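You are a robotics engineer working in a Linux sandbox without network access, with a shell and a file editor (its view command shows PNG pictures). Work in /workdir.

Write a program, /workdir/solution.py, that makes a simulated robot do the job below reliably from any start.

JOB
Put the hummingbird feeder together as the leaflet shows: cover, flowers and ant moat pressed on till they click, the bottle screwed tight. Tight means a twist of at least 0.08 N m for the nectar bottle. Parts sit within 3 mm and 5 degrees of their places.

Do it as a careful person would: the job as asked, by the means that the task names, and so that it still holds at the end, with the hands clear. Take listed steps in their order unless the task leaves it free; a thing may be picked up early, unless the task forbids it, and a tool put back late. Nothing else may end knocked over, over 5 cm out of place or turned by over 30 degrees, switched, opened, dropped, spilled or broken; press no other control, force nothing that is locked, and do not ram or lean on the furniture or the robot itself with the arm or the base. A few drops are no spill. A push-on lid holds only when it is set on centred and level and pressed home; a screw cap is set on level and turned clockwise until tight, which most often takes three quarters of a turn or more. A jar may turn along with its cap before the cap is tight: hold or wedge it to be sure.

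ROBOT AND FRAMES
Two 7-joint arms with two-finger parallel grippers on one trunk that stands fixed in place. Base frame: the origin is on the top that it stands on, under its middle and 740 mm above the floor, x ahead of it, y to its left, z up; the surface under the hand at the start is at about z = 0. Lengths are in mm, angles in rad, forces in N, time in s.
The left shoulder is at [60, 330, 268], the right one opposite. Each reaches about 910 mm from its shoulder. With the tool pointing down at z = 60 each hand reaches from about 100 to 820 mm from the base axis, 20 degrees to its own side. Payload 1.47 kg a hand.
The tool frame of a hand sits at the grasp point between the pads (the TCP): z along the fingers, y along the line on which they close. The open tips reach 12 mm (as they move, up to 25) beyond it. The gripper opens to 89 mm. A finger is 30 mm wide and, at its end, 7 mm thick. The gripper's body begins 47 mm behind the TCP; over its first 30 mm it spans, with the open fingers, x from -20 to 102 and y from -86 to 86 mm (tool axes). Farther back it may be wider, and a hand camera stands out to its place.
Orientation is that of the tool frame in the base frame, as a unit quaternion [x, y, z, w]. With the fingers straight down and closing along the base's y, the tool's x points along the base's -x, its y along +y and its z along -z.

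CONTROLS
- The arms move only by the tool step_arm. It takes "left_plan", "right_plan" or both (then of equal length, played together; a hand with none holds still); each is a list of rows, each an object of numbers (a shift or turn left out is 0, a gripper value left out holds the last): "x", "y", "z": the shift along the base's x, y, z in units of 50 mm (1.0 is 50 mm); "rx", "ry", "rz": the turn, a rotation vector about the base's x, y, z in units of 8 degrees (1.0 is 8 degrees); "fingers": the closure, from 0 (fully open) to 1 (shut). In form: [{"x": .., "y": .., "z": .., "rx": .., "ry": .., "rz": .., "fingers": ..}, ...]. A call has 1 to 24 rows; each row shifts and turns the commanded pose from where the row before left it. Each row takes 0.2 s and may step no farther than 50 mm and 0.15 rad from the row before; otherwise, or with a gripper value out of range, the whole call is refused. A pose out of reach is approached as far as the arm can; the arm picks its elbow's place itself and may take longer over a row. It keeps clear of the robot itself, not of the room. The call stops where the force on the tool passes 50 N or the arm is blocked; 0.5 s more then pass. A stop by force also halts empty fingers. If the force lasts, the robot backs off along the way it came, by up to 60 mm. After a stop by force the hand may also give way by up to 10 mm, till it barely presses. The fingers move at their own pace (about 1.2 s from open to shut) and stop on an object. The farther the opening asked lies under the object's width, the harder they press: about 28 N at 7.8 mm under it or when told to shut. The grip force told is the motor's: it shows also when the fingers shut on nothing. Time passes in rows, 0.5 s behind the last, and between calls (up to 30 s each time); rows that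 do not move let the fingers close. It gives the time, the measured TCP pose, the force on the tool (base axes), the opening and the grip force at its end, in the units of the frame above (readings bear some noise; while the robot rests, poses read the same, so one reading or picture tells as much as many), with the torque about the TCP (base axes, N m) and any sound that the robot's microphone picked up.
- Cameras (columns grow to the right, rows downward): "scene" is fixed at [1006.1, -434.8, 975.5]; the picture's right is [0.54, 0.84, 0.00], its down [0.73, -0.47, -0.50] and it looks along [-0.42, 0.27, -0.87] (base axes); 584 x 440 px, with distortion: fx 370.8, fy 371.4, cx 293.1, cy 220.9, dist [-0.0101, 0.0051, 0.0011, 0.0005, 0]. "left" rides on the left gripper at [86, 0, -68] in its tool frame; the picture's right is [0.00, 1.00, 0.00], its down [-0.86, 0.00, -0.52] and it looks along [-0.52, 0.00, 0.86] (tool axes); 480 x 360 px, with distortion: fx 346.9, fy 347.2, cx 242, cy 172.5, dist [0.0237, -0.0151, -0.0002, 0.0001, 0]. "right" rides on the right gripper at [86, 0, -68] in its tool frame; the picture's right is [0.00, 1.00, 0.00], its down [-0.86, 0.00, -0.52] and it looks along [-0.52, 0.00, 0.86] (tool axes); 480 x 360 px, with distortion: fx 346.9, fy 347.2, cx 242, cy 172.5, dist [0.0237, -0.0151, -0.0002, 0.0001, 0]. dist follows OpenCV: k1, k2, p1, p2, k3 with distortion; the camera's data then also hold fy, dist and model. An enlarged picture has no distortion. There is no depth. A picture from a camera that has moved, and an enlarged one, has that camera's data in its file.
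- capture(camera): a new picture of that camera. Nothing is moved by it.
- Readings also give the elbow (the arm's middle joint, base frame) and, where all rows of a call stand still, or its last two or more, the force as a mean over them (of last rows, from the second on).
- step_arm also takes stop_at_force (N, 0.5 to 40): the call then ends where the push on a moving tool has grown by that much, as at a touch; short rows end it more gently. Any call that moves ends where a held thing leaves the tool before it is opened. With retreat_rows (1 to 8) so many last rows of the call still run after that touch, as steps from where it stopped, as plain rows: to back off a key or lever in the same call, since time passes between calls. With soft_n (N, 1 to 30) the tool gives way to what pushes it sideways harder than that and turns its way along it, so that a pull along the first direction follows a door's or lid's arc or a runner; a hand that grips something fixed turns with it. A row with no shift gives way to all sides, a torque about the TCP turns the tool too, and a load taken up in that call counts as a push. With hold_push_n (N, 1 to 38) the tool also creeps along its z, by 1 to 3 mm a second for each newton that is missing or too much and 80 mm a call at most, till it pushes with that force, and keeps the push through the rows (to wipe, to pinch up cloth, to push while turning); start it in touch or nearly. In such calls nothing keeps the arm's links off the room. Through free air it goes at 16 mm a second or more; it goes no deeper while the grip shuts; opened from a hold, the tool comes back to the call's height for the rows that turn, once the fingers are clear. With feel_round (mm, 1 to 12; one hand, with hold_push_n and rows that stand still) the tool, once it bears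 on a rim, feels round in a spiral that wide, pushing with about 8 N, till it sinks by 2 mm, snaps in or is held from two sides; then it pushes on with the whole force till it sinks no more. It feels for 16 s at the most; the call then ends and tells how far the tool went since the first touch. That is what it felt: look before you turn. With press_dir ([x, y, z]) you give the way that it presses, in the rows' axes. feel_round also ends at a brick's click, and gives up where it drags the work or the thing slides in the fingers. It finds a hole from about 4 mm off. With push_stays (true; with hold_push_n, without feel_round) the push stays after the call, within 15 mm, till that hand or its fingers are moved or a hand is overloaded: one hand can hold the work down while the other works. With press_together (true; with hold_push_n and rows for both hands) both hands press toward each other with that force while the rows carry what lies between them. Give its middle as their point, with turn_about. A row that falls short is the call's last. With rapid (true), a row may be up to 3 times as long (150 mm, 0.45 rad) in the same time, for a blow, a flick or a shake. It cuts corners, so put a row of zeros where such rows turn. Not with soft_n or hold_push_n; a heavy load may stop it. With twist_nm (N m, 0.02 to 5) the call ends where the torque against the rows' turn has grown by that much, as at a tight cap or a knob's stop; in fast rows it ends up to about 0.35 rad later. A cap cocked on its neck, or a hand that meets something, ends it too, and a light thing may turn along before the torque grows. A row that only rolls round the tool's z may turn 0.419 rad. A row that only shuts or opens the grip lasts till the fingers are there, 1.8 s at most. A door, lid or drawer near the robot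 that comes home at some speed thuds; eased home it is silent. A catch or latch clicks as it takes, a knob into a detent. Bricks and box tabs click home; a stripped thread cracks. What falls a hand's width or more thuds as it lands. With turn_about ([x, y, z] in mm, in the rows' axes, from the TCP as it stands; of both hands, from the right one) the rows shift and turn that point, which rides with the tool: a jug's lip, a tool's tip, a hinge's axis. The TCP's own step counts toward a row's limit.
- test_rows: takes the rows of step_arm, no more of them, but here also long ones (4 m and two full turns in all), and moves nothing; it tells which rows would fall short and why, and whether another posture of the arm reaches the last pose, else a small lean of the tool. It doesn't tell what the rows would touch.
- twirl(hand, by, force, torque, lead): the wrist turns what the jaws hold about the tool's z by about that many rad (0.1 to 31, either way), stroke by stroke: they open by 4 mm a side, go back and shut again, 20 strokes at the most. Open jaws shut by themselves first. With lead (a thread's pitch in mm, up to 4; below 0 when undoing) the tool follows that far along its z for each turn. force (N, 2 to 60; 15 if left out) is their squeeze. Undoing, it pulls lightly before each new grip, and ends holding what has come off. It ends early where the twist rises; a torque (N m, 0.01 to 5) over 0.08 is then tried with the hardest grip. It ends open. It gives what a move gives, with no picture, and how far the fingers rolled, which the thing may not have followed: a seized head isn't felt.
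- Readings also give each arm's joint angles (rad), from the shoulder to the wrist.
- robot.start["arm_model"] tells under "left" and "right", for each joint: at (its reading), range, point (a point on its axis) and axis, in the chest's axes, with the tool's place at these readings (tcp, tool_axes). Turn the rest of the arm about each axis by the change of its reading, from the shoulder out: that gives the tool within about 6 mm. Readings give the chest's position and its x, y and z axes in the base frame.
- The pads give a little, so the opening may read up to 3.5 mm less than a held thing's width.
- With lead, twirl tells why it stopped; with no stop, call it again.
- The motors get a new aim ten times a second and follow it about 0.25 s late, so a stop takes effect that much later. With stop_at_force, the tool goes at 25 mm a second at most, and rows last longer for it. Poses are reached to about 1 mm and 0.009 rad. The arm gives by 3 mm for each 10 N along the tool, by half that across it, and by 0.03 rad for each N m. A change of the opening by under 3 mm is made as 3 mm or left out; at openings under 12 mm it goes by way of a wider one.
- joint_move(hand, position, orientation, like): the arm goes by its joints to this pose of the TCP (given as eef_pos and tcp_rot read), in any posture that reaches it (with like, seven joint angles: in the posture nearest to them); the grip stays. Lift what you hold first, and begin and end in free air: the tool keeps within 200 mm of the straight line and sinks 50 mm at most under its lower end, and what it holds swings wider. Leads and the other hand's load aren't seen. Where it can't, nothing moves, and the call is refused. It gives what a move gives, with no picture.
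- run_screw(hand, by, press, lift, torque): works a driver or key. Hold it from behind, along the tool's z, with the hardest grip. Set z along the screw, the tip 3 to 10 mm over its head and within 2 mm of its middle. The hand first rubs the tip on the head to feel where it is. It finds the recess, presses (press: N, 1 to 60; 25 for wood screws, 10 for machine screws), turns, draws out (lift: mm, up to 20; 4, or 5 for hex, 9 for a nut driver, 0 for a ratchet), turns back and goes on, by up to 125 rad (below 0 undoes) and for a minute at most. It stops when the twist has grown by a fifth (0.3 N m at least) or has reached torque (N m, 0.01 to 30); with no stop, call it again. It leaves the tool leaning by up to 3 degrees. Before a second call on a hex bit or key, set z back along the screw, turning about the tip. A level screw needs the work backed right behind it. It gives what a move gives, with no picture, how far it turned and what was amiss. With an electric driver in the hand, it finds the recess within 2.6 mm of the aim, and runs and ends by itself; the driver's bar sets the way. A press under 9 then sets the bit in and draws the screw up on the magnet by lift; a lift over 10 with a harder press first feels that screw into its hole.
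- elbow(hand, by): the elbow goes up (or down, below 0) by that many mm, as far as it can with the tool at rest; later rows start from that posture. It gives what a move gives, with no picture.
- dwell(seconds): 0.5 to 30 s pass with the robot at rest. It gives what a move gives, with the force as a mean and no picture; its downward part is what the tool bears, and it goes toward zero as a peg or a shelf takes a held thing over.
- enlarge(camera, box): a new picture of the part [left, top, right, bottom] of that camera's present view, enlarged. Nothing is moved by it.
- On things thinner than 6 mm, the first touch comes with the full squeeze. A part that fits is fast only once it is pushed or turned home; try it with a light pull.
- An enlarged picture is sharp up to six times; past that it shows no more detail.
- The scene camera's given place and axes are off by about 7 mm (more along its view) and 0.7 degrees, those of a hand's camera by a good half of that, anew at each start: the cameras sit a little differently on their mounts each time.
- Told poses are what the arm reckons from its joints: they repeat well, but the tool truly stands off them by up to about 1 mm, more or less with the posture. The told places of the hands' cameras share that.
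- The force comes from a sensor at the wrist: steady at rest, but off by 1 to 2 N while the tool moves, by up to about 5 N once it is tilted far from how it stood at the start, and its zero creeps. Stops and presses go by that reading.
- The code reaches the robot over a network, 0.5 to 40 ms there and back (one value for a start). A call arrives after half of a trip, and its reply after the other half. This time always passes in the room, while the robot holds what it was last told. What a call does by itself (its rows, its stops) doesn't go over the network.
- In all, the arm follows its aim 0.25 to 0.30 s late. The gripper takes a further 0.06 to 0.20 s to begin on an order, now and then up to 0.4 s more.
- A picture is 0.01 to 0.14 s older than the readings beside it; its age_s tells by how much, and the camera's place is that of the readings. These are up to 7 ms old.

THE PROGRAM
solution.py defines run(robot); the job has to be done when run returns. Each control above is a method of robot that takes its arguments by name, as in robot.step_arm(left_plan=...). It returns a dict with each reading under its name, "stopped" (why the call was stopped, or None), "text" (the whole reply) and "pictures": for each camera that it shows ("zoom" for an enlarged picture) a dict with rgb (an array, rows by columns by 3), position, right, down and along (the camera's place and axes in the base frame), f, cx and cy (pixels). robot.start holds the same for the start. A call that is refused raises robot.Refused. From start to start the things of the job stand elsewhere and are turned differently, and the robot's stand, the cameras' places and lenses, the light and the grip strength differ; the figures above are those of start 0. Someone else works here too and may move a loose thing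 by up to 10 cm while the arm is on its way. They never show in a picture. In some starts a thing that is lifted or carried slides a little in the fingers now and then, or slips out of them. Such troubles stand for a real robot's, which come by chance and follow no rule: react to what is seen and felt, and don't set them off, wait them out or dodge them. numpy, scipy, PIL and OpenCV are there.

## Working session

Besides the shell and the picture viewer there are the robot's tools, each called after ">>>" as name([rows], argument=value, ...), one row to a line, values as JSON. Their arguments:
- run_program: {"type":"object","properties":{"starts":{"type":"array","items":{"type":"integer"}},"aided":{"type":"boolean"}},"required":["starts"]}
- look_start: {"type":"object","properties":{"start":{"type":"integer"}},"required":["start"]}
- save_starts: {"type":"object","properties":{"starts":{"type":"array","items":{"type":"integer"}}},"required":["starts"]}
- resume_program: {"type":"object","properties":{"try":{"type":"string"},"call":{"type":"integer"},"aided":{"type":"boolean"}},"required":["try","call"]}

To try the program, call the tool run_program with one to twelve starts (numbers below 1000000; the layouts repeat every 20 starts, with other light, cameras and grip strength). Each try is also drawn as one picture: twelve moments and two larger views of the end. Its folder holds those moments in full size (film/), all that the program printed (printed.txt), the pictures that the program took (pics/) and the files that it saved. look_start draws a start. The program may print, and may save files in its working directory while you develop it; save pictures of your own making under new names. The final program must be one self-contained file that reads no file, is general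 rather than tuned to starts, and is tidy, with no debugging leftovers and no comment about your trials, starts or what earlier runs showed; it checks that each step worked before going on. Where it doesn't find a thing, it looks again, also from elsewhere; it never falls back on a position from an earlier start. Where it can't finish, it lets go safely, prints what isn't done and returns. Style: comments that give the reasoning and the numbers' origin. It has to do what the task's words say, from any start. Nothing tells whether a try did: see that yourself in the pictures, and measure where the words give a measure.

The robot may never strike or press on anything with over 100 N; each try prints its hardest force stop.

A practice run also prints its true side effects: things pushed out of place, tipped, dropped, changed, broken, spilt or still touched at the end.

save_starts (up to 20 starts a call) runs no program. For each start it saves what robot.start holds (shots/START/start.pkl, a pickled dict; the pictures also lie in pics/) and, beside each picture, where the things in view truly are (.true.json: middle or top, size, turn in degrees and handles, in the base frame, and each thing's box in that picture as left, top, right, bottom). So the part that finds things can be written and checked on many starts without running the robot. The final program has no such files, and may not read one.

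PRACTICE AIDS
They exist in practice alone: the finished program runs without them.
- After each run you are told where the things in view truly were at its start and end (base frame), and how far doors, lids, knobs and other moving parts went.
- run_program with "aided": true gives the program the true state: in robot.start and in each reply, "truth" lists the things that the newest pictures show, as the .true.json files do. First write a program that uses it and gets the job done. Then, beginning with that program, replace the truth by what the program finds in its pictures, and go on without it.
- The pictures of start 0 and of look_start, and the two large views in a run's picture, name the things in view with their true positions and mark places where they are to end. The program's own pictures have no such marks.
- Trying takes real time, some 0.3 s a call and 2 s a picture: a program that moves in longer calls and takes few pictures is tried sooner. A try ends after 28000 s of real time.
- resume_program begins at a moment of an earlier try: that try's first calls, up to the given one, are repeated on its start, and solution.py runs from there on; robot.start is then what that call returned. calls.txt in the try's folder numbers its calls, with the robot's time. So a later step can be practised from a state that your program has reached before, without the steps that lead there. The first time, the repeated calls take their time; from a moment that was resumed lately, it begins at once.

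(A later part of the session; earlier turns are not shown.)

```bash
cd /workdir; cat src/60_job.py
```

```text
# ---------------------------------------------------------------- the job

LIFT = 55.0
HOVER = 25.0  # how far over the feeder a part waits while both are measured
PRESSES = 12, 19, 26, 32, 38  # N, rising so that no part gets more than it needs to click
TRIES = 8


@dataclass
class Held:
    part: Part
    hand: str
    grip: Grip
    pose: tuple  # the part's, in the tool frame
    width: float  # what the jaws read when they had shut on it
    origin: tuple  # the tool's pose then

    def __post_init__(self):
        self.gripped = self.pose  # kept till it slides, so that small errors of sight don't add up


@dataclass
class Target:
    """Somewhere to put a part: a seat in the feeder, or else a place on the table."""
    place: np.ndarray
    tilt: float = 0.0  # None for as it lay
    cost: float = 0.0
    seat: np.ndarray = None


def pick_ways(part, grip):
    """Ways in to the part and up with it, and their costs: the jaws had best close level."""
    grasps = [compose(part.pose, pose) for pose in grip.poses]
    ways = [[drawn_back(grasp, part.kind.back), grasp, shifted(grasp, LIFT * Z)] for grasp in grasps]
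    return ways, np.array([1.5 * abs(grasp[1][2, 1]) for grasp in grasps])


def put_rotations(held, tilt):
    """The rotations in which a held part can be put down at a tilt, or without one as it lay."""
    if tilt is None:
        return [turn(yaw * Z) @ held.origin[1] @ held.pose[1] for yaw in around(16)]
    axis = held.pose[1][:, 2]
    across = unit(np.cross(Y, axis))
    jaws_level = np.c_[across, np.cross(axis, across), axis].T @ held.pose[1]
    return [rotation @ jaws_level for each in {tilt, -tilt} for rotation in leaning(each, around(16))]


def put_ways(held, targets):
    """Ways down to the targets with a held part and back without it, and their costs."""
    kind, gripper, ways, costs = held.part.kind, hand_balls(held.grip.opening), [], []
    for target in targets:
        for rotation in put_rotations(held, target.tilt):
            lying = kind.shape.standing(rotation, target.place, target.place[2])
            tool = compose(lying, invert(held.pose))
            # Where the fingers would meet the table first, the part drops the last few mm.
            lowest = (tool[0][2] + gripper[:, :3] @ tool[1][2] - gripper[:, 3]).min()
            drop = np.clip(1.5 - lowest, 0, 6)
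            tool = shifted(tool, drop * Z)
            ways.append([shifted(tool, (kind.entry + HOVER) * Z), tool, drawn_back(tool, kind.back)])
            # A part whose top leans toward the robot is the easier to take again.
            lean = rotation[:, 2] * (1, 1, 0)
            costs.append(target.cost + 0.1 * drop + 0.5 * (length(lean) + lean @ unit(target.place)))
    return ways, np.array(costs)


class Job:
    """The steps of the leaflet. Each is a method that says whether it is done, and is called again
    till it is, so that after any mishap the work goes on from what is then seen."""

    def __init__(self, robot):
        self.rig = Rig(robot)
        self.table = Table(self.rig)
        self.held = None
        self.home = set()  # the parts that have clicked or are tight

    def run(self):
        table = self.table
        steps = [('finding the parts', self.find_parts, 1),
                 ('the ring', self.lay_ring, 1),
                 ('the cover', lambda: self.click_in([table.cover]), 1),
                 ('the flowers', lambda: self.click_in(table.flowers), 3),
                 ('the bottle', self.screw_in, 1),
                 ('the ant moat', lambda: self.click_in([table.moat]), 1)]
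        while steps and self.persist(*steps[0]):
            del steps[0]
        self.persist('clearing the hands', self.clear_hands, 1)
        print('Not done: ' + ', '.join(step[0] for step in steps) if steps else 'The feeder is assembled.')

    def persist(self, name, step, patience):
        mishap = False
        for _ in range(TRIES * patience):
            try:
                if mishap:
                    self.recover()
                    mishap = False
                if step():
                    return True
            except (Failed, self.rig.robot.Refused) as why:
                print(f'{name}: {why}')
                mishap = True
        return False

    # ------------------------------------------------------------ the steps

    def find_parts(self):
        """Lifts both hands over the leaflet's height first, as its place is not known yet."""
        for hand in HANDS:
            pose = self.rig.pose(hand)
            if pose[0][2] < 325:
                self.rig.line(hand, shifted(pose, (330 - pose[0][2]) * Z))
        self.table.take_stock()
        return True

    def lay_ring(self):
        """Stands the basin where both hands can work on it, and lays the ring over it."""
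        table = self.table
        basin, ring = table.basin, table.ring
        if basin not in table.mounted:
            table.locate(basin)
            here = basin.pose[0] * (1, 1, 0)
            site, cost = table.free_spot(basin, here, 120)
            if table.spot_costs(here[None], basin, 120, ring)[0] > cost + 1 and self.move(basin, site):
                return False
            table.frame = here, np.eye(3)
            table.mount(basin, np.zeros(3))
        table.locate(ring)
        # The ring gives no click. It is on when it is seen to lie level on the basin's flange.
        seat = table.seats(ring)[0]
        off = ring.pose[0] - table.place_of(seat)
        if abs(off[2]) < 2 and length(off[:2]) < 12 and tilt_of(ring.pose) < 0.03:
            table.mount(ring, seat)
            table.note(ring, ring.pose, ring.view)
            return True
        if self.bring(ring):
            self.release()
            table.unmount(ring)
        return False

    def click_in(self, parts):
        """Gets one more of the parts home, and says whether that was the last."""
        table = self.table
        part = min((each for each in parts if each not in self.home),
                   key=lambda each: (each not in table.mounted, each.pose is None, each.tries))
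        part.tries += 1
        if part not in table.mounted:
            table.locate(part)
            if not self.bring(part):
                return False
            self.press(self.held.hand, part)
            self.release()
        if not self.rig.clicked:
            self.tamp(part)
        self.settle(part)
        return self.home.issuperset(parts)

    def screw_in(self):
        """Stands the bottle in the cover's boss, takes it anew from above and turns it tight."""
        table = self.table
        if table.bottle not in table.mounted:
            table.locate(table.bottle)
            if not self.bring(table.bottle):
                return False
            self.release()
        self.screw(table.bottle)
        self.settle(table.bottle)
        return True

    def clear_hands(self):
        self.recover()
        for hand in sorted(HANDS, key=lambda each: each in self.rig.parked):
            self.rig.park(hand)
        return True

    def settle(self, part):
        self.table.mount(part, self.table.mounted[part] * (1, 1, 0) + part.kind.seat * Z)
        self.home.add(part)

    # ------------------------------------------------------------ taking and putting down

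    def pick_space(self, part, hand, grip, planning=False):
        at, rotation = part.pose
        snags = [(*(at + rotation @ (x, y, 0))[:2], radius, at[2] + top)
                 for x, y, radius, top in part.kind.snags]
        return self.rig.space(hand, grip.opening, part, np.reshape(snags, (-1, 4)), planning=planning)

    def plan(self, part, targets):
        """The hand, grip and target that cost least from taking a part to putting it, or None."""
        options = [(grip.cost + 0.4 * rank + part.misses.count((hand, grip)), hand, grip, target)
                   for rank, hand in enumerate(self.rig.free_hands(part.place))
                   for grip in part.kind.grips for target in targets
                   if grip.seats or target.seat is None]
        best, least, picks = None, np.inf, {}
        for cost, hand, grip, target in sorted(options, key=lambda each: each[0] + each[3].cost):
            if cost + target.cost + 0.3 > least:
                break  # no later option can be much better
            if (hand, grip) not in picks:
                ways, costs = pick_ways(part, grip)
                space = self.pick_space(part, hand, grip, planning=True)
                costs = costs + space.postures(ways, least_gap=0.5)[0]
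                picks[hand, grip] = costs.min(), Held(part, hand, grip, invert(grip.poses[costs.argmin()]),
                                                      grip.width, ways[costs.argmin()][1])
            taking, held = picks[hand, grip]
            if cost + target.cost + taking + 0.3 < least:
                ways, costs = put_ways(held, [target])
                space = self.rig.space(hand, grip.opening, part, planning=True)
                cost += taking + (space.postures(ways, least_gap=0.5)[0] + costs).min()
                if cost < least:
                    best, least = (hand, grip, target), cost
        return best

    def rests(self, part, place):
        return [Target(place, tilt, 3 * rank) for rank, tilt in enumerate((*part.kind.lay, None))]

    def handy_spot(self, part, near):
        return self.table.free_spot(part, near, part.shape.size / 2 + 45)[0]

    def bring(self, part):
        """Takes a part into its seat and keeps hold of it there. If no grip allows that, it is only
        laid down more handily, and the answer is False."""
        table = self.table
        plan = self.plan(part, [Target(table.place_of(seat), seat=seat) for seat in table.seats(part)])
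        if plan is not None:
            self.pick(part, *plan[:2])
            self.insert(plan[2].seat)
        elif not self.move(part, self.handy_spot(part, part.place)):
            raise NoWay(f'no hand can take the {part.name} where it lies')
        return plan is not None

    def move(self, part, place):
        plan = self.plan(part, self.rests(part, place))
        if plan is not None:
            self.pick(part, *plan[:2])
            self.put_down(self.rests(part, place))
        return plan is not None

    def pick(self, part, hand, grip):
        rig, table = self.rig, self.table
        rig.use(hand)
        rig.fingers(hand, grip.opening)
        part.misses.append((hand, grip))  # if it is needed again, this grip did not do
        choice = rig.reach(hand, *pick_ways(part, grip), self.pick_space(part, hand, grip), 0.5)
        if not table.confirm(part, hand):
            part.doubt('is no longer as it was')
        grasp = compose(part.pose, grip.poses[choice])
        rig.line(hand, drawn_back(grasp, part.kind.back - 10))
        if rig.feel(hand, grasp, 5) > 3:
            raise Failed(f'the fingers met something on their way to the {part.name}')
        rig.fingers(hand, 0)
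        width = rig.width(hand)
        if not 0.6 * grip.width < width < grip.width + 4:
            rig.fingers(hand, grip.opening)
            raise Failed(f'the fingers missed the {part.name}')
        tool = rig.pose(hand)
        short = (grasp[0] - tool[0]) @ tool[1] * (1, 0, 1)  # along y the jaws have centred it
        self.held = Held(part, hand, grip, shifted(invert(grip.poses[choice]), short), width, tool)
        table.note(part, None)
        self.note_load()
        self.lift()
        self.look_in_hand()

    def lift(self):
        """Straight up, or from under an overhang first out sideways, just off the table."""
        rig, hand = self.rig, self.held.hand
        at, rotation = rig.pose(hand)
        space = rig.space(hand)
        shifts = np.array([reach * heading(way) for reach in (0, 40, 80, 120) for way in around(16)])
        rotations = np.tile(rotation, (len(shifts), 1, 1))
        costs = np.linalg.norm(shifts, axis=1) / 10 + sum(
            weight * space.overlaps(at + share * shifts + up * Z, rotations)
            for weight, share, up in ((1, 1, LIFT), (0.3, 1, 10), (0.3, 0.6, 10), (0.3, 0.3, 10)))
        shift = shifts[costs.argmin()]
        if shift.any():
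            for step in (10 * Z, 10 * Z + shift):
                rig.feel(hand, (at + step, rotation), 5)
            at = at + shift
        rig.line(hand, (at + LIFT * Z, rotation))
        self.check_hold()

    def holding(self):
        return self.rig.width(self.held.hand) > 0.7 * self.held.width

    def check_hold(self):
        if not self.holding():
            raise Failed(f'the {self.held.part.name} slipped out')

    def note_load(self):
        (at, rotation), balls = self.held.pose, self.held.part.shape.balls
        self.rig.load[self.held.hand] = np.c_[at + balls[:, :3] @ rotation.T, balls[:, 3]]

    def look_in_hand(self):
        """Measures the held part, which can slide and turn between the pads."""
        held, shape = self.held, self.held.part.shape
        middle = shape.middle(compose(self.rig.pose(held.hand), held.pose))
        view = self.rig.close_up(held.hand, middle, shape.size + 20)
        pose, share = measure_held(shape, held.gripped, view)
        if share < 0.5:
            return held.part.doubt('is not in the fingers as it should be')
        held.pose = pose
        if length(pose[0] - held.gripped[0]) > 4:
            held.gripped = pose
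        self.note_load()

    def carry(self, ways, costs):
        """Takes the held part to the top of the best of the ways, and returns that way's bottom."""
        held = self.held
        self.rig.use(held.hand)
        space = self.rig.space(held.hand, held.grip.opening, loaded=False)
        choice = self.rig.reach(held.hand, ways, costs, space, -1)
        self.check_hold()
        return ways[choice][1]

    def put_down(self, targets):
        """Sets the held part on the table, if need be back where it came from."""
        held = self.held
        try:
            goal = self.carry(*put_ways(held, targets))
        except NoWay:
            goal = self.carry([[shifted(held.origin, LIFT * Z), held.origin]], 0)
        self.rig.feel(held.hand, goal)
        self.release()

    def release(self):
        """Opens the fingers and draws back. A part that is not mounted is guessed to be below."""
        rig, held = self.rig, self.held
        part, tool = held.part, rig.pose(held.hand)
        rig.fingers(held.hand, held.grip.opening)
        self.held, rig.load[held.hand] = None, NO_BALLS
        if part not in self.table.mounted:
            pose = compose(tool, held.pose)
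            self.table.guess(part, part.shape.middle(pose), pose[1])
        rig.line(held.hand, drawn_back(tool, part.kind.back))

    def recover(self):
        """After a mishap: gets the hands out of tight places, and empty."""
        rig = self.rig
        if self.held and (not self.holding() or self.held.part in self.table.mounted):
            self.release()
        for hand in HANDS:
            pose = rig.pose(hand)
            if rig.space(hand, loaded=False).gaps(rig.joints(hand))[0] < 15 and pose[0][2] < 250:
                loaded = len(rig.load[hand])
                rig.feel(hand, shifted(pose, LIFT * Z) if loaded else drawn_back(pose, 70), 10)
        if self.held:
            spot = self.handy_spot(self.held.part, rig.pose(self.held.hand)[0])
            self.put_down(self.rests(self.held.part, spot))

    # ------------------------------------------------------------ joining

    def insert(self, seat):
        """Lowers the held part into its seat, as far as it goes without force."""
        rig, table, held = self.rig, self.table, self.held
        part, hand, kind = held.part, held.hand, held.part.kind
        self.carry(*put_ways(held, [Target(table.place_of(seat))]))
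        rig.clicked = False
        # The chamfers catch a part from 2 mm off; after two misses it is tried that far aside.
        for aside in (0 * X, 0 * X, 2.5 * X, -2.5 * X, 2.5 * Y, -2.5 * Y):
            self.look_in_hand()
            if not table.track(hand, held):
                table.locate(table.anchor)
                self.carry(*put_ways(held, [Target(table.place_of(seat))]))
                self.look_in_hand()
            rotation = rig.pose(hand)[1] @ held.pose[1]
            upright = swing(rotation[:, 2], Z) @ rotation
            if self.lower(compose((table.place_of(seat) + aside, upright), invert(held.pose))):
                if part is table.cover:
                    table.frame = table.frame[0], upright
                table.mount(part, seat + kind.loose * Z)
                return
        raise Failed(f'the {part.name} does not go in')

    def lower(self, goal):
        """One try at the seat. If the part stays on the rim, it is raised again."""
        rig, hand, kind = self.rig, self.held.hand, self.held.part.kind
        for gap in (HOVER / 2, 5):  # the second move takes up what the first one missed by
            rig.line(hand, shifted(goal, (kind.entry + gap) * Z))
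        weight = rig.weight(hand)
        rig.feel(hand, shifted(goal, -1 * Z))
        self.check_hold()
        stop = rig.pose(hand)
        if rig.clicked or stop[0][2] - goal[0][2] < min(kind.loose + 4, (kind.loose + kind.entry) / 2):
            return True
        rig.line(hand, shifted(stop, 8 * Z))
        if rig.weight(hand) > weight + 1:  # it has caught after all, and the feeder hangs on it
            rig.feel(hand, stop)
            return True
        rig.line(hand, shifted(goal, (kind.entry + HOVER) * Z))
        return False

    def press(self, hand, part):
        """Bears down till the part clicks or the fingers slide down it, then eases off."""
        rig = self.rig
        lowest = rig.pose(hand)[0][2] - part.kind.loose - 2
        for force in PRESSES:
            if rig.clicked or rig.pose(hand)[0][2] < lowest:
                break
            rig.push(hand, force)
        rig.push(hand, 1.5)

    def come_above(self, part, opening, height, rise):
        """Brings a hand, fingers down, over a mounted part. Returns it and the pose in which the
        finger tips are at a height over the part's foot."""
        rig, table = self.rig, self.table

        def goal(rotation):
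            return part.pose[0] + (height + tip_reach(opening)) * Z, rotation

        for hand in rig.free_hands(part.place):
            rig.use(hand)
            rig.fingers(hand, opening)
            poses = [goal(turn(yaw * Z) @ DOWN) for yaw in around(12)]
            try:
                choice = rig.reach(hand, [[shifted(pose, rise * Z), pose] for pose in poses],
                                   space=rig.space(hand, without=part), least_gap=-1)
            except NoWay:
                continue
            if not table.track(hand):
                table.locate(table.anchor)
                raise Failed('the feeder was not where it had been')
            rig.line(hand, shifted(goal(poses[choice][1]), (rise - 10) * Z))
            return hand, goal(poses[choice][1])
        raise NoWay(f'no hand gets over the {part.name}')

    def tamp(self, part):
        """Presses a part home with the finger tips on its top, where they cannot slide."""
        rig = self.rig
        hand, goal = self.come_above(part, *part.kind.tamp, 35)
        rig.feel(hand, shifted(goal, -5 * Z))
        touch = rig.pose(hand)
        if abs(touch[0][2] - goal[0][2]) < 3.5:
            self.press(hand, part)
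            if not rig.clicked:
                # Past hold_push_n's 38 N: the arm gives 1.6 N for each mm that it is sent too far.
                rig.feel(hand, shifted(touch, -3 * Z))
                rig.step(hand, [{'z': -2 / 50}] * 14)
        rig.line(hand, shifted(touch, 35 * Z))
        if not rig.clicked:
            self.table.unmount(part)
            raise Failed(f'the {part.name} does not click')

    def screw(self, bottle):
        """Turns the bottle clockwise in strokes of the wrist. The push keeps the thread in mesh and
        wedges the feeder on the table, which then holds about 0.2 N m against the turning."""
        rig = self.rig
        hand, goal = self.come_above(bottle, 72, 75, 70)
        standing = rig.feel(hand, goal) < 3
        first, last = rig.free_roll(hand, bottle)
        zero, turned, tight = rig.twist(hand), 0.0, False
        while standing and not tight and turned < 32:
            rig.roll(hand, first - rig.spin(hand), 0.41)
            rig.fingers(hand, 0)
            standing = abs(rig.width(hand) - 54) < 3
            if standing:
                # Tight comes after about 13 rad. Far past that, the feeder must be turning along.
                push = 15 if turned < 19 else 21
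                if rig.roll(hand, last - 0.9 - first, 0.21, hold_push_n=push, twist_nm=0.06):
                    tight = self.tighten(hand, push, zero)
                turned += max(rig.spin(hand) - first, 1)
                rig.push(hand, 1.5)
            rig.fingers(hand, 72)
        rig.line(hand, shifted(rig.pose(hand), 70 * Z))
        if not standing:
            self.table.unmount(bottle)
            raise Failed('the bottle does not stand in the cover')
        if not tight:
            raise Failed('the bottle does not get tight')

    def tighten(self, hand, push, zero):
        """Turns on in small steps, as a stop by twist gives a little back, till the twist is twice
        the 0.08 N m that is asked, or has stayed well over it."""
        over = 0
        for _ in range(8):
            self.rig.roll(hand, 0.1, 0.21, hold_push_n=push)
            twist = abs(self.rig.twist(hand) - zero)
            over = over + 1 if twist > 0.105 else 0
            if twist > 0.155 or over == 4:
                return True
        return False


def run(robot):
    Job(robot).run()
```

```bash
cd /workdir; cat exp/dev.py; cat dev/fake.py; cat dev/fall.sh; cat dev/sub.py; cat dev/lg.sh; ls runs | tr '\n' ' '
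```

```text
# ---- development layer: logs and overlays only
CAP = 900
def _dev():
    import os, sys, time, pickle, resource, traceback, builtins
    np.set_printoptions(precision=1, suppress=True, linewidth=250)
    G = globals(); log = open('log.txt', 'w'); st = dict(t=0, n=0, truth=[], k=0, fit=None); os.makedirs('ov', exist_ok=True); store = open('views.pkl', 'wb')
    def P(*a): builtins.print('%5.1f' % st['t'], *a, file=log, flush=True)
    def pr(*a): P('PRINT', *a); builtins.print('%.0f' % st['t'], *a)
    G['print'] = pr
    def wrap(cls, name):
        def deco(f):
            old = getattr(cls, name) if cls else G[name]
            new = lambda *a, **k: f(old, *a, **k)
            setattr(cls, name, new) if cls else G.__setitem__(name, new)
        return deco
    def where():
        f, names = sys._getframe(3), []
        while f and len(names) < 3:
            if f.f_code.co_name not in ('<lambda>', '_', 'step', '<genexpr>'): names.append(f.f_code.co_name)
            f = f.f_back
        return '<'.join(names)
    def keep(v):
        if not hasattr(v, 'id'):
            v.id = st['k'] = st['k'] + 1
            d = {k: x for k, x in v.__dict__.items() if k not in ('logs', 'colours', 'robot_mask', 'rgb')}; d['png'] = cv2.imencode('.png', v.rgb)[1]; d['truth'] = st['truth']; d['t'] = st['t']; d['where'] = where()
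            pickle.dump(('view', d), store); store.flush()
        return v
    def overlay(view, shape, pose, name, text):
        im = np.ascontiguousarray(view.rgb[:, :, ::-1]).copy(); im[view.robot_mask > 0] = im[view.robot_mask > 0] * 0.75 + (40, 10, 0)
        loc = contour(shape, pose, view, 5)[0]; W = pose[0] + loc @ pose[1].T
        for u, ok in zip(view.project(W), view.shows(W)):
            if abs(u).max() < 3000: cv2.circle(im, tuple(np.round(u * 8).astype(int).tolist()), 8, (0, 255, 0) if ok else (255, 0, 0), -1, shift=3)
        cv2.putText(im, text, (4, 20), 0, .6, (0, 255, 255), 2); cv2.imwrite('ov/%03d_%s.jpg' % (view.id, name), im)
        pickle.dump(('fit', dict(id=view.id, name=name, pose=pose, text=text, mask=np.packbits(view.robot_mask))), store); store.flush()
    def against(part, pose):
        c = part.shape.middle(pose); L = [t for t in st['truth'] if part.name in t['name']]
        if not L: return ''
        t = min(L, key=lambda t: length(t['centre'] - c)); return 'err %s tilt %s' % (c - t['centre'], t['tilt'])
    @wrap(Rig, 'call')
    def _(old, self, control, **k):
        try: r = old(self, control, **k)
        except self.robot.Refused as e: P('REFUSED', control, where(), str(e)[:200]); raise
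        st['t'] = r.get('time_s', st['t']); st['n'] += 1; st['truth'] = r.get('truth') or st['truth']
        if st['t'] > CAP: raise SystemError('time cap')
        if control == 'dwell': P('dwell', r['left_force'], r['right_force']); return r
        if control in ('capture', 'enlarge'):
            if r.get('heard'): P('HEARD', r['heard'])
            return r
        h = k.get('hand') or [x for x in k if 'plan' in x][0][:-5]; at, R = self.pose(h)
        extra = '|'.join(l for l in r['text'].split('\n') if not l.startswith(('left_', 'right_', 'chest', 'time_s', 'truth', 'stopped')) and 'joints allow' not in l)[:200]
        P('  #%d' % st['n'], where(), h[0], at, 'tilt %.0f' % np.degrees(angle_between(R[:, 2], -Z)), 'F', np.array(r[h + '_force']), 'Tz', self.twist(h), 'w', self.width(h), 'q7 %.2f' % self.spin(h), k.get('hold_push_n', ''), ('STOP ' + r['stopped'][:110]) if r['stopped'] else '', extra)
        return r
    @wrap(Rig, 'view_of')
    def _(old, *a): return keep(old(*a))
    @wrap(Rig, 'calibrate')
    def _(old, self, hand):
        b = self.calibration[hand]; old(self, hand)
        if b != self.calibration[hand]: P('calib', hand, self.correction[hand][0], '%.2f' % self.calibration[hand])
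    @wrap(Table, 'accept')
    def _(old, self, part, pose, share, view):
        w = where().split('<')[0]; w = sys._getframe(2).f_code.co_name
        P('SEE', w, part.name, 'v%d' % view.id, part.shape.middle(pose), 'tilt %.1f' % np.degrees(tilt_of(pose)), 'low %.1f' % part.shape.lowest(pose), 'share %.2f' % share, against(part, pose), 'LOW' if share <= part.kind.enough else '')
        overlay(view, part.shape, pose, w + '_' + part.name, '%.0fs %s %.2f' % (st['t'], w, share)); return old(self, part, pose, share, view)
    @wrap(None, 'fit')
    def _(old, shape, pose, views, *a, **k):
        r = old(shape, pose, views, *a, **k); st['fit'] = ((st['fit'] or [])[-1:] + [(r, views[-1])]); return r
    @wrap(None, 'measure_held')
    def _(old, shape, b, v):
        r, share = old(shape, b, v); part = sys._getframe(2).f_locals['held'].part; pose = compose(v.tool, r)
        P('HAND', part.name, 'v%d' % v.id, 'd', shape.middle(r) - shape.middle(b), np.degrees(turn_between(b[1], r[1])), 'share %.2f' % share, against(part, pose), 'LOW' if share < .5 else '')
        pickle.dump(('fit', dict(id=v.id, name='guess_' + part.name, pose=b, text='')), store)
        overlay(v, shape, pose, 'hand_' + part.name, '%.0fs hand %.2f' % (st['t'], share)); return r, share
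    @wrap(Table, 'spot')
    def _(old, self, views, parts, *a):
        old(self, views, parts, *a)
        for p in parts: P('SPOT', p.name, p.pose and p.place, 'v%d' % views[-1].id)
        if len(parts) > 1: P('leaflet', None if self.leaflet is None else self.leaflet.round().tolist(), 'tall', len(self.rig.obstacles['tall']))
    @wrap(Table, 'refine_board')
    def _(old, self, *a): old(self, *a); P('BOARD', self.board.place, '%.0f' % np.degrees(azimuth(self.board.pose[1][:, 0])), ['%.2f' % f[0][1] for f in st['fit']])
    @wrap(Job, 'plan')
    def _(old, self, part, targets):
        t0 = time.process_time(); r = old(self, part, targets)
        P('PLAN', part.name, r and (r[0], 'grip %d' % part.kind.grips.index(r[1]), r[2].place, r[2].tilt, r[2].seat is not None), 'cpu %.1f' % (time.process_time() - t0)); return r
    @wrap(Job, 'run')
    def _(old, self):
        try: old(self)
        except Exception: P(traceback.format_exc()); raise
        finally: P('END cpu %.0f' % time.process_time(), 'MB', resource.getrusage(0).ru_maxrss // 1024)
_dev()
# dry run on a kinematic stand-in with oracle vision: python3 fake.py 0,1,2 [seed] [-v]
import os; os.environ['OMP_NUM_THREADS']='1'; os.environ['OPENBLAS_NUM_THREADS']='1'
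from data import *
import time, json, traceback
LAY=pickle.load(open('/workdir/dev/layouts.pkl','rb')); V='-v' in sys.argv
class Dummy:
    def __init__(s): s.tool=None
    def shows(s,p): return np.ones(len(p))
    def pixels_per_mm(s,p): return 1
class Fake:
    class Refused(Exception): pass
    def __init__(s,i,seed):
        s.start=pickle.load(open(f'/workdir/shots/{i}/start.pkl','rb')); rng=s.rng=np.random.default_rng(seed*100+i)
        s.q={h:np.array(s.start[h+'_joint angles']) for h in HANDS}; s.w={h:89. for h in HANDS}; s.t=0; s.n=0; s.pics=0; s.things=[]; s.ev=[]; s.turned=0; s.carried=None
        for name,c,size,yaw,tilt in LAY[i]:
            c=np.array(c,float)
            if 'leaflet' in name:
                if i==3:
                    f='/workdir/dev/tall3.pkl'
                    if not os.path.exists(f):
                        D=load('006_start3')[3]; C=corrections(D); W=[mk(v,C[v['camera']]) for v in D['views'] if v['tag'][:4]=='pair' and v['camera']!='scene']
                        pickle.dump(REAL_TALL(list(zip(W[::2],W[1::2]))),open(f,'wb'))
                    s.tall=pickle.load(open(f,'rb')); continue
                a=heading(yaw); b=np.cross(Z,a); b=b*np.sign(b@(c-np.r_[LAY[i][0][1]])); c[2]=0
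                co=np.array([c-215*a-100*b,c+215*a-100*b,c+215*a+75*b+270*Z,c-215*a+75*b+270*Z]); s.tall=co,leaflet_columns(co); continue
            k=[k for k in KINDS if k in name or k[:6] in name][0]; K=KINDS[k]
            if k=='bottle': R=leaning(np.pi/2,[yaw+np.pi*(seed%2)])[0]
            elif tilt: R=leaning(np.radians(tilt),[rng.uniform(0,6.3)])[0]
            else: R=turn(yaw*Z)
            s.things.append([K,K.shape.standing(R,c,12 if k=='flower' and c[2]>20 else 0),None])
        while sum(t[0].name=='flower' for t in s.things)<4:
            c=np.array([t[1][0] for t in s.things if t[0].name=='flower'][0])+np.r_[rng.uniform(-120,120,2),0]; c[2]=0
            if ball_gaps(c[None,None],0,np.vstack([t[0].shape.columns(t[1])[:,[0,1,3,2]]*(1,1,0,1) for t in s.things]+[[(0,0,0,60),(60,330,0,70),(60,-330,0,70)]]))[0]>17:
                s.things.append([KINDS['flower'],FLOWER.standing(leaning(rng.choice([0,.72,2.16]),[rng.uniform(0,6.3)])[0],c),None])
        if not any(t[0].name=='moat' for t in s.things): s.things.append([KINDS['moat'],(vec(250,0,0),np.eye(3)),None]); s.ev.append('(moat made up)')
    def true(s,part):
        for t in s.things:
            if t[2] is part: return t
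        for t in s.things:
            if t[2] is None and t[0] is part.kind: t[2]=part; return t
    def rep(s,**kw):
        r=dict(dict(stopped=None,text='',time_s=round(s.t,1)),**kw); s.n+=1
        for h in HANDS:
            p,R=tool_at(h,s.q[h]); r.update({h+'_eef_pos':p,h+'_tcp_rot':Rotation.from_matrix(R).as_quat(),h+'_joint angles':s.q[h],h+'_gripper_width':s.w[h],h+'_wrist_torque':[0,0,.2*(s.turned>13 and s.w[h]<60)]})
        return r
    def dwell(s,seconds): s.t+=seconds; return s.rep(left_force=[0,0,0],right_force=[0,0,0])
    def joint_move(s,hand,position,orientation,like): s.t+=1+abs(s.q[hand]-like).max(); s.q[hand]=np.array(like); return s.rep()
    def step_arm(s,**kw):
        job=s.job; heard=None; stopped=None
        if 'stop_at_force' in kw and sys._getframe(4).f_code.co_name=='tamp':
            k=[k for k in kw if 'plan' in k][0]; kw[k]=kw[k]+[{'z':.1}]
        for h in HANDS:
            for row in kw.get(h+'_plan',[]):
                if 'fingers' in row:
                    w=89*(1-row['fingers']); p,R=tool_at(h,s.q[h])
                    if w<1:
                        t=min(s.things,key=lambda t:min([length(compose(t[1],g)[0]-p) for G in t[0].grips for g in G.poses]+[999]))
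                        d,G=min([(length(compose(t[1],g)[0]-p),G.width) for G in t[0].grips for g in G.poses])
                        if job.table.bottle in job.table.mounted and job.table.bottle not in job.home: w=54
                        elif d<2: w=G; s.carried=(t,compose(invert((p,R)),t[1]))
                    elif s.carried:
                        t,rel=s.carried; s.carried=None; pose=compose((p,R),rel)
                        if t[2] not in job.table.mounted:
                            tl=tilt_of(pose)
                            if t[0].name=='flower' and tl>.1: pose=FLOWER.standing(leaning(.72 if tl<1.5 else 2.16,[azimuth(-pose[1][:,2])])[0],FLOWER.middle(pose))
                            else: pose=t[0].shape.standing(pose[1],t[0].shape.middle(pose))
                        t[1]=pose
                    s.t+=abs(s.w[h]-w)/74+.2; s.w[h]=w; continue
                g=lambda *k:np.array([row.get(x,0) for x in k],float)
                p,R=tool_at(h,s.q[h]); p=p+50*g('x','y','z'); R=turn(np.radians(8*g('rx','ry','rz')))@R
                q,ok=solve_joints(h,p[None],R[None],s.q[h][None])
                if not ok[0] and (abs(tool_at(h,q[0])[0]-p).max()>1 or abs(q[0]-s.q[h]).max()>1): s.ev.append('SHORT')
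                else: s.q[h]=q[0]
                s.t+=max(.2,length(g('x','y','z'))*2*('stop_at_force' in kw))
                if 'hold_push_n' in kw and 'rz' in row:
                    s.turned-=np.radians(8*row['rz'])
                    if s.turned>13 and 'twist_nm' in kw: stopped='twist'; break
        if kw.get('hold_push_n',0)>(25 if not s.carried or s.carried[0][0].name!='moat' else 99): heard='snap'
        s.t+=.5; return s.rep(heard=heard,stopped=stopped)
REAL_TALL=S.tall_things
def patch(f):
    def pic(*a): f.pics+=1; return Dummy()
    S.Rig.capture=S.Rig.close_up=pic; S.Rig.calibrate=lambda *a:None
    S.tall_things=lambda pairs:f.tall
    def spot(self,views,parts,bounds=None):
        for p in parts:
            t=f.true(p)
            if t: c=p.shape.middle(t[1]); self.guess(p,c+np.r_[f.rng.normal(0,4,2),0],t[1][1] if p.name in('board','bottle') else np.eye(3)); self.standing_room.append(c[:2])
    S.Table.spot=spot
    S.Table.refine_board=lambda self,*a:self.note(self.board,f.true(self.board)[1],1)
    def see(self,part,hand): f.pics+=1; self.note(part,f.true(part)[1],1); return True
    S.Table.identify=S.Table.confirm=see
    S.Table.track=lambda self,*a:bool(pic())
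    S.Job.look_in_hand=lambda self:pic() and 1.
    def plan(self,part,targets):
        t0=time.process_time(); r=PLAN(self,part,targets); dt=time.process_time()-t0
        if r: g=r[1]; f.ev.append(f"{part.name[:3]}{'>' if r[2].seat is not None else '~'}{r[0][0]}{np.degrees(angle_between(-g.poses[0][1][:,2],Z)):.0f}"+(f'/{r[2].tilt}'+'R'*(g.cost>=4) if r[2].seat is None else '')+(f'[{dt:.0f}s]' if dt>3 else ''))
        else: f.ev.append(f'{part.name[:3]}X'+(f'[{dt:.0f}s]' if dt>3 else ''))
        return r
    S.Job.plan=plan; S.print=lambda *a:f.ev.append('"'+' '.join(map(str,a))+'"')
PLAN=S.Job.plan
if __name__=='__main__':
  for i in (range(20) if sys.argv[1]=='all' else map(int,sys.argv[1].split(','))):
    f=Fake(i,int(sys.argv[2])); patch(f); t0=time.process_time(); f.job=S.Job(f)
    try: f.job.run()
    except Exception: traceback.print_exc()
    ev=[e for k,e in enumerate(f.ev) if e not in f.ev[:k] or 'flo' in e[:3] and 'X' not in e]
    print(i,f't={f.t:.0f} calls={f.n} pics={f.pics} cpu={time.process_time()-t0:.0f} site={f.job.table.frame[0][:2].round()}',*ev,flush=True)
#!/bin/bash
# fall.sh seed: the fake on all layouts
cd /workdir/dev; python3 -c "import data"; (timeout 570 python3 fake.py 0,1,2,3,4,5,6,7,8,9 $1 > /tmp/a.txt 2>&1 &) ; sleep 2; timeout 560 python3 fake.py 10,11,12,13,14,15,16,17,18,19 $1 > /tmp/b.txt 2>&1; while pgrep -f "fake.py 0,1" >/dev/null; do sleep 1; done; cat /tmp/a.txt /tmp/b.txt | sed 's/"The feeder is assembled."/OK/; s/calls=[0-9]* pics=[0-9]* //' | cut -c1-330
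def sub(f,a,b):
    f='/workdir/'+f; s=open(f).read(); assert s.count(a)==1,(f,a,s.count(a)); open(f,'w').write(s.replace(a,b))
#!/bin/bash
# lg.sh run from to [width]
awk -v a=$2 -v b=$3 '$1+0>=a && $1+0<=b' /workdir/runs/$1/log.txt | sed 's/  */ /g; s/\[ /[/g; s/STOP stopped.*hand): the force on the tool changed.*/TOUCH/; s/ Tz [-0-9.]*//; s/array//' | cut -c1-${4:-140}
002_start11 003_start11 004_start15 005_start15 005_start35 006_start0 006_start12 006_start16 006_start19 006_start3 006_start8 007_start3 008_start3 009_start104 009_start124 009_start144 009_start24 009_start4 009_start44 009_start64 009_start84 010_start4 011_start4 012_start4 013_start4 014_start4 015_start4 016_start0 016_start1 016_start2 016_start3 016_start4 016_start5 016_start6 016_start7 017_start10 017_start11 017_start12 017_start13 017_start14 017_start15 017_start16 017_start17 017_start18 017_start19 017_start8 017_start9 018_start0 018_start1 018_start2 019_start0 
```

```bash
cd /workdir; for r in 017_start15 017_start17 017_start8 017_start10; do echo == $r; n=$(grep -n "PLAN moat" runs/$r/log.txt | tail -1 | cut -d: -f1); tail -n +$n runs/$r/log.txt | sed 's/  */ /g; s/\[ /[/g; s/STOP stopped.*hand): the force on the tool changed.*/TOUCH/; s/ Tz [-0-9.]*//; s/array//' | grep -v "leg<" | cut -c1-170 | tail -32; done
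```

```text
== 017_start15
419.3 #333 feel<pick<bring l [478.9 186.8 38.8] tilt 0 F [0.3 -0.1 -0.1] w 71.6 q7 0.25 
421.3 #334 fingers<pick<bring l [479. 186.8 39. ] tilt 0 F [0.3 0. 0.2] w 55.1 q7 0.25 
422.4 #335 line<lift<pick l [478.8 186.7 94.1] tilt 0 F [0.2 0.1 -0.3] w 55.1 q7 0.25 
422.4 HAND moat v86 d [-1. 0. 0.6] [-0. 0.2 0. ] share 0.93 err [-0.2 0.5 -0.9] tilt 0 
425.3 HAND moat v87 d [-0.9 0. 0.6] [0. 0.1 0. ] share 0.95 err [0.1 0.6 -0.7] tilt 0 
425.3 SEE track cover v88 [239.8 27.2 45.3] tilt 0.0 low 30.3 share 0.96 err [0.8 -1.8 0.3] tilt 0 
426.2 #341 line<lower<insert l [240.4 27. 216.2] tilt 0 F [0. 0.3 -0.3] w 55.1 q7 0.16 
427.0 #342 line<lower<insert l [239.7 26.1 209.9] tilt 0 F [0.1 0.3 -0.2] w 55.1 q7 0.16 
428.0 dwell [0.1, 0.2, -0.4] [0.1, -0.2, -0.2]
429.7 #344 feel<lower<insert l [239.9 26.9 193. ] tilt 0 F [0. 0. 0.5] w 55.1 q7 0.15 TOUCH
430.7 #345 push<press<click_in l [240.4 25.6 192.7] tilt 0 F [-1.3 4.3 14.9] w 55.1 q7 0.15 12 
431.7 #346 push<press<click_in l [240.9 25.5 192.5] tilt 1 F [-1.7 4.9 18.4] w 55.1 q7 0.15 19 
432.7 #347 push<press<click_in l [242.1 24.6 190.7] tilt 1 F [-2.6 4.7 21.8] w 55.1 q7 0.15 26 
433.7 #348 push<press<click_in l [242.1 23.8 185.6] tilt 1 F [-1.5 3.4 22.4] w 54.8 q7 0.15 32 
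434.6 #349 push<press<click_in l [240.4 25.9 186.3] tilt 1 F [1. -0.2 3.2] w 54.8 q7 0.15 1.5 
436.2 #350 fingers<release<click_in l [239.5 26.9 183.7] tilt 0 F [0.2 0. -0.1] w 69.7 q7 0.15 
437.2 #351 line<release<click_in l [239.9 26.6 241.7] tilt 1 F [0.1 -0.1 -0.3] w 69.7 q7 0.16 
438.6 #352 fingers<come_above<tamp l [240. 26.5 241.8] tilt 1 F [0.2 0.3 -0.4] w 43.5 q7 0.16 
439.6 SEE track cover v89 [240.9 26.5 45.2] tilt 0.0 low 30.2 share 0.93 err [0.9 -1.5 0.2] tilt 0 
440.5 #355 line<come_above<tamp l [240.4 25.7 239.1] tilt 0 F [0.1 -0.1 -0.1] w 43.5 q7 0.01 
442.5 #356 feel<tamp<click_in l [241.4 26.5 213.2] tilt 0 F [0.6 0. 0.6] w 43.5 q7 0.02 TOUCH
443.5 #357 push<press<tamp l [242. 26. 213.] tilt 0 F [-1. 3. 13.7] w 44.8 q7 0.03 12 
445.2 #358 push<press<tamp l [242.6 24.6 213. ] tilt 0 F [-0.6 3.5 18.7] w 42.4 q7 0.02 19 
446.2 #359 push<press<tamp l [242.4 23.8 212.8] tilt 0 F [-1.7 5.1 24.3] w 42.1 q7 0.02 26 
447.2 #360 push<press<tamp l [243.2 23.6 212.5] tilt 0 F [-2.9 5.8 31. ] w 42.9 q7 0.02 32 
449.0 #361 push<press<tamp l [244. 22. 212.1] tilt 1 F [-2.6 5.2 34.9] w 40.0 q7 0.02 38 heard: snap, pop
450.6 #362 push<press<tamp l [242.7 23.7 212.5] tilt 1 F [2.5 -1.7 10.8] w 40.5 q7 0.02 1.5 
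451.5 #363 line<tamp<click_in l [239.5 29.5 237.5] tilt 0 F [0.2 -0.1 -0.2] w 44.0 q7 0.02 STOP stopped in row 2 (left hand): the held thing left the tool; the commanded 
451.5 PRINT the ant moat: the left arm was stopped: stopped in row 2 (left hand): the held thing left the tool; the commanded pose is now the measured one
454.9 #364 feel<recover<persist l [239.9 28.9 307.2] tilt 0 F [0.5 0.1 -0.4] w 44.0 q7 0.02 
459.0 PRINT The feeder is assembled.
459.0 END cpu 36 MB 268
== 017_start17
342.0 #273 line<pick<bring l [418.5 392.8 83.4] tilt 0 F [-0.5 -0.3 0.3] w 68.8 q7 0.03 
344.4 #274 feel<pick<bring l [418.3 394.4 38.2] tilt 0 F [-0.4 -0.1 0.8] w 68.8 q7 0.05 
346.0 #275 fingers<pick<bring l [418.4 394.5 38.3] tilt 0 F [-0.4 -0.1 1. ] w 55.0 q7 0.05 
347.0 #276 line<lift<pick l [418.3 394.4 94.2] tilt 0 F [-0.4 -0.2 0.2] w 55.0 q7 0.05 
347.0 HAND moat v70 d [-0.7 -0.1 0.5] [0. 0.2 -0. ] share 0.98 err [0.1 0.5 -0.6] tilt 0 
349.7 HAND moat v71 d [-0.8 -0.1 0.5] [0. 0.1 -0. ] share 0.98 err [-0.4 0.1 -0.7] tilt 0 
349.7 SEE track cover v72 [360.7 168.8 45.2] tilt 0.0 low 30.2 share 0.87 err [0.7 0.8 0.2] tilt 0 
350.6 #282 line<lower<insert l [360.6 168.9 216.4] tilt 0 F [0.1 -0.3 0.3] w 55.0 q7 -0.10 
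351.4 #283 line<lower<insert l [361.7 168.9 208.5] tilt 0 F [0.2 -0.5 0.7] w 55.0 q7 -0.10 
352.4 dwell [0.3, -0.4, 0.3] [0.1, 0.1, -0.3]
354.0 #285 feel<lower<insert l [361.5 168.2 192.3] tilt 0 F [-0.1 -0.3 1.2] w 55.0 q7 -0.10 TOUCH
354.9 #286 push<press<click_in l [362.9 167.2 191.9] tilt 0 F [-3.1 1.5 11.8] w 55.0 q7 -0.10 12 
355.9 #287 push<press<click_in l [363.3 166.9 191.8] tilt 1 F [-4.2 2.2 18.9] w 55.0 q7 -0.10 19 
356.8 #288 push<press<click_in l [364.7 166.2 191.8] tilt 1 F [-5.1 2.3 23.3] w 55.0 q7 -0.10 26 
357.8 #289 push<press<click_in l [365. 165.9 187.7] tilt 1 F [-3.3 1.3 24.3] w 55.0 q7 -0.10 32 
358.7 #290 push<press<click_in l [365.7 165.4 178.6] tilt 1 F [-2.1 0.5 22.4] w 54.7 q7 -0.10 38 
359.6 #291 push<press<click_in l [362.8 167.3 179.1] tilt 1 F [0.6 -0.9 3.9] w 54.7 q7 -0.10 1.5 
360.8 #292 fingers<release<click_in l [362.1 168.3 176.4] tilt 0 F [-0.1 -0.2 0.8] w 70.4 q7 -0.10 
361.9 #293 line<release<click_in l [361. 167.6 234.5] tilt 1 F [-0.3 -0.1 0.1] w 70.4 q7 -0.10 
363.2 #294 fingers<come_above<tamp l [361.1 167.5 234.4] tilt 1 F [-0.3 -0.2 0.2] w 43.5 q7 -0.10 
364.1 SEE track cover v73 [363.3 167.2 45. ] tilt 0.0 low 30.0 share 0.89 err [2.3 -0.8 0. ] tilt 0 
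365.0 #297 line<come_above<tamp l [363.1 166.8 239.3] tilt 0 F [-0.1 -0.2 0.6] w 43.5 q7 0.02 
366.9 #298 feel<tamp<click_in l [363.8 167.5 213.5] tilt 0 F [-0.6 -0.3 0.9] w 43.5 q7 0.02 TOUCH
367.9 #299 push<press<tamp l [364.6 166.8 213.1] tilt 0 F [-1.8 1.4 11. ] w 44.2 q7 0.02 12 
369.3 #300 push<press<tamp l [366.2 166.5 213.2] tilt 0 F [-3.7 2.8 18.2] w 41.9 q7 0.03 19 
370.3 #301 push<press<tamp l [366.9 166.1 213.2] tilt 1 F [-5.2 4.6 27.5] w 42.2 q7 0.02 26 
371.2 #302 push<press<tamp l [367. 166.1 212.9] tilt 1 F [-5.9 4.1 30.7] w 42.2 q7 0.02 32 
372.9 #303 push<press<tamp l [368. 165.7 209.9] tilt 1 F [-7. 5.1 34.4] w 49.9 q7 0.02 38 heard: snap, pop
374.0 #304 push<press<tamp l [365.1 166.9 212.3] tilt 0 F [-0.1 0. 0.3] w 44.2 q7 0.02 1.5 STOP stopped in row 2 (left hand): the held thing left the tool; the commanded 
375.0 #305 line<tamp<click_in l [364.2 167. 248.8] tilt 0 F [-0.1 -0.2 0. ] w 44.2 q7 0.03 
376.9 PRINT The feeder is assembled.
376.9 END cpu 27 MB 267
== 017_start8
317.4 PLAN moat ('left', 'grip 1', ([477.8, -52.8, 152. ]), 0.0, True) cpu 0.1
319.8 #259 fingers<pick<bring l [725.7 75.1 137.3] tilt 16 F [0.3 0. -0.1] w 68.8 q7 0.20 
322.4 SEE confirm moat v67 [734.4 72.7 27.6] tilt 0.0 low -0.4 share 0.96 err [0.4 1.7 -0.4] tilt 0 
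323.4 #262 line<pick<bring l [721.7 59.8 83.4] tilt 23 F [0. 0.2 0.1] w 68.8 q7 1.62 
325.7 #263 feel<pick<bring l [733.4 71.5 42.2] tilt 23 F [0. 0.1 0. ] w 68.8 q7 1.62 
327.7 #264 fingers<pick<bring l [733.6 71.7 42.6] tilt 23 F [-0.3 -0.2 0.2] w 54.4 q7 1.62 
328.9 #265 line<lift<pick l [733.5 71.1 96.5] tilt 23 F [-0.2 -0.1 -0.1] w 54.4 q7 1.66 
328.9 HAND moat v68 d [-0.3 0. 0.3] [0.1 -0.2 -0.4] share 0.93 err [0.4 1.2 -0.3] tilt 0 
331.4 HAND moat v69 d [-0.2 -0. 0.3] [0.1 -0.1 -0.4] share 0.93 err [0.8 1.3 0.2] tilt 0 
331.4 SEE track cover v70 [482. -55.5 45.1] tilt 0.0 low 30.1 share 0.70 err [2. 1.5 0.1] tilt 0 
332.3 #271 line<lower<insert l [480.3 -56.7 220.8] tilt 23 F [0. 0.2 0.1] w 54.4 q7 1.30 
333.1 #272 line<lower<insert l [481.9 -56.7 211.6] tilt 23 F [-0.2 0. -0.3] w 54.4 q7 1.30 
334.1 dwell [-0.2, -0.1, -0.3] [0.1, 0.2, 0.0]
335.4 #274 feel<lower<insert l [480.6 -57.1 196.2] tilt 23 F [-0.6 0.1 3.1] w 54.4 q7 1.27 
336.4 #275 push<press<click_in l [480.8 -57.6 196. ] tilt 23 F [-1.7 1.6 10.1] w 54.4 q7 1.27 12 
337.3 #276 push<press<click_in l [481.1 -58.3 195.9] tilt 23 F [-3.8 3.5 17.1] w 54.4 q7 1.27 19 
338.3 #277 push<press<click_in l [481.6 -59.1 194.6] tilt 23 F [-4. 3.8 22.8] w 54.4 q7 1.26 26 heard: snap
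339.3 #278 push<press<click_in l [481.1 -58.1 194.6] tilt 23 F [0. -0.6 4.9] w 54.4 q7 1.26 1.5 
340.9 #279 fingers<release<click_in l [481. -58.1 194.6] tilt 23 F [-0.1 -0.2 0. ] w 69.6 q7 1.26 
341.8 #280 line<release<click_in l [464.8 -70.8 241.6] tilt 23 F [0.1 0. -0.4] w 69.6 q7 1.28 
344.1 PRINT The feeder is assembled.
344.1 END cpu 26 MB 271
== 017_start10
303.0 PLAN moat ('left', 'grip 0', ([412.3, 231.7, 152. ]), 0.0, True) cpu 0.1
304.0 #258 fingers<pick<bring l [397.2 545.1 137.3] tilt 1 F [-0.3 0. 0.2] w 71.8 q7 1.11 
305.0 SEE confirm moat v68 [383.2 550.5 27.8] tilt 0.0 low -0.2 share 0.98 err [0.2 -0.5 -0.2] tilt 0 
306.0 #261 line<pick<bring l [382.9 551.2 83.6] tilt 0 F [-0.4 -0.1 0.3] w 71.8 q7 1.09 
308.4 #262 feel<pick<bring l [382.4 550.5 39.2] tilt 0 F [-0.6 0. 0.3] w 71.8 q7 1.13 
310.3 #263 fingers<pick<bring l [382.4 550.5 39.4] tilt 0 F [-0.6 -0.1 0.6] w 54.8 q7 1.13 
312.1 #264 line<lift<pick l [382.8 550.1 93.4] tilt 0 F [-0.4 0. 0. ] w 54.8 q7 1.11 
312.1 HAND moat v69 d [-1.8 0. 1. ] [-0. -0.2 0.1] share 1.00 err [-0.9 -0.5 -1.2] tilt 0 
314.8 HAND moat v70 d [-1.7 0. 0.9] [-0. -0.2 0. ] share 1.00 err [-0.5 -0.2 -0.7] tilt 0 
314.8 SEE track cover v71 [420.3 227. 45.1] tilt 0.0 low 30.0 share 0.91 err [-0.7 -1. 0.1] tilt 0 
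315.7 #270 line<lower<insert l [419.8 225.8 216.8] tilt 0 F [-0.6 0.2 -0.1] w 54.8 q7 1.29 
316.4 #271 line<lower<insert l [421.1 225.6 210.4] tilt 0 F [-0.3 0. 0.1] w 54.8 q7 1.30 
317.4 dwell [-0.4, 0.0, 0.0] [-0.8, -0.1, -0.6]
319.1 #273 feel<lower<insert l [420.1 226.6 193. ] tilt 0 F [-0.3 0.3 1.1] w 54.8 q7 1.30 TOUCH
320.0 #274 push<press<click_in l [421.7 226.3 192.8] tilt 0 F [-3.7 1.6 11.1] w 54.8 q7 1.30 12 
321.0 #275 push<press<click_in l [421.8 226.3 192.6] tilt 0 F [-5. 2.1 17.9] w 54.8 q7 1.30 19 
321.9 #276 push<press<click_in l [422.9 226.1 190.9] tilt 1 F [-5.5 2.4 21.9] w 54.8 q7 1.30 26 heard: snap
322.9 #277 push<press<click_in l [421.6 226. 190.5] tilt 1 F [0.9 0.1 2.9] w 54.4 q7 1.29 1.5 
324.1 #278 fingers<release<click_in l [420.3 226.7 189.4] tilt 0 F [-0.4 0.1 0.1] w 69.6 q7 1.29 
325.0 #279 line<release<click_in l [420.8 226.1 245.9] tilt 1 F [-0.4 -0.4 0.3] w 69.6 q7 1.29 
327.1 PRINT The feeder is assembled.
327.1 END cpu 24 MB 270
```

```bash
cd /workdir; sed -n '349,364p' runs/017_start15/calls.txt | cut -c1-200; sed -n '291,296p' runs/017_start17/calls.txt | cut -c1-200; cat exp/e10.py | head -30
```

```text
349 434.6 s step_arm
350 436.2 s step_arm
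351 437.2 s step_arm
352 438.6 s step_arm
353 439.6 s joint_move
354 439.6 s enlarge
355 440.5 s step_arm
356 442.5 s step_arm
357 443.5 s step_arm
358 445.2 s step_arm
359 446.2 s step_arm
360 447.2 s step_arm
361 449.0 s step_arm
362 450.6 s step_arm
363 451.5 s step_arm
364 454.9 s step_arm
291 359.6 s step_arm
292 360.8 s step_arm
293 361.9 s step_arm
294 363.2 s step_arm
295 364.1 s joint_move
296 364.2 s enlarge

def run(robot):
    import pickle, re
    rig = Rig(robot); out = []
    for hand in HANDS:
        pose = rig.pose(hand)
        if pose[0][2] < 325: rig.line(hand, shifted(pose, (330 - pose[0][2]) * Z))
    rig.obstacles['tall'] = NOT_SURVEYED
    def row(a, b): return dict(zip(('x', 'y', 'z', 'rx', 'ry', 'rz'), np.r_[(b[0] - a[0]) / 50, np.degrees(turn_between(a[1], b[1])) / 8].tolist()))
    def series(tag, hand, base, az, widths, zs, tilts, yaws):
        rig.use(hand); way = heading(az)
        for yaw in yaws:
            R0 = turn((az + yaw) * Z) @ DOWN
            try: rig.reach(hand, [[(base + 330 * way + 340 * Z, R0)]])
            except NoWay: print('noway', tag, yaw); continue
            for w in widths:
                rig.fingers(hand, w)
                for z in zs:
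                    for tilt in tilts:
                        R = swing(-Z, -Z * np.cos(tilt) - way * np.sin(tilt)) @ R0
                        a, b, c = rig.pose(hand), (base + 270 * way + z * Z, R), (base + 20 * way + z * Z, R)
                        try: text = robot.test_rows(**{hand + '_plan': [row(a, b), row(b, c)]})['text']
                        except robot.Refused as e: text = 'REF ' + str(e)
                        out.append(dict(tag=tag, hand=hand, base=base, az=az, yaw=yaw, w=w, z=z, tilt=tilt, R=R, end=c[0], way=way, text=text, q=rig.joints(hand), qo=rig.joints(other(hand))))
        pickle.dump(out, open('guard.pkl', 'wb')); print(tag, len(out), out[-1]['text'][:200])
    B = vec(60, -330, 0); k = int(robot.start['left_eef_pos'][0] * 10) % 1000
    mode = MODE(robot)
    if mode == 0: series('own', 'right', B, 0.5, (25, 80), (40, 90), (0, .25, .5, .75, 1.0, 1.3), around(8))
    if mode == 1: series('other', 'left', B, 1.0, (25, 80), (40, 90), (0, .25, .5, .75, 1.0, 1.3), around(8))
    if mode == 2:
```

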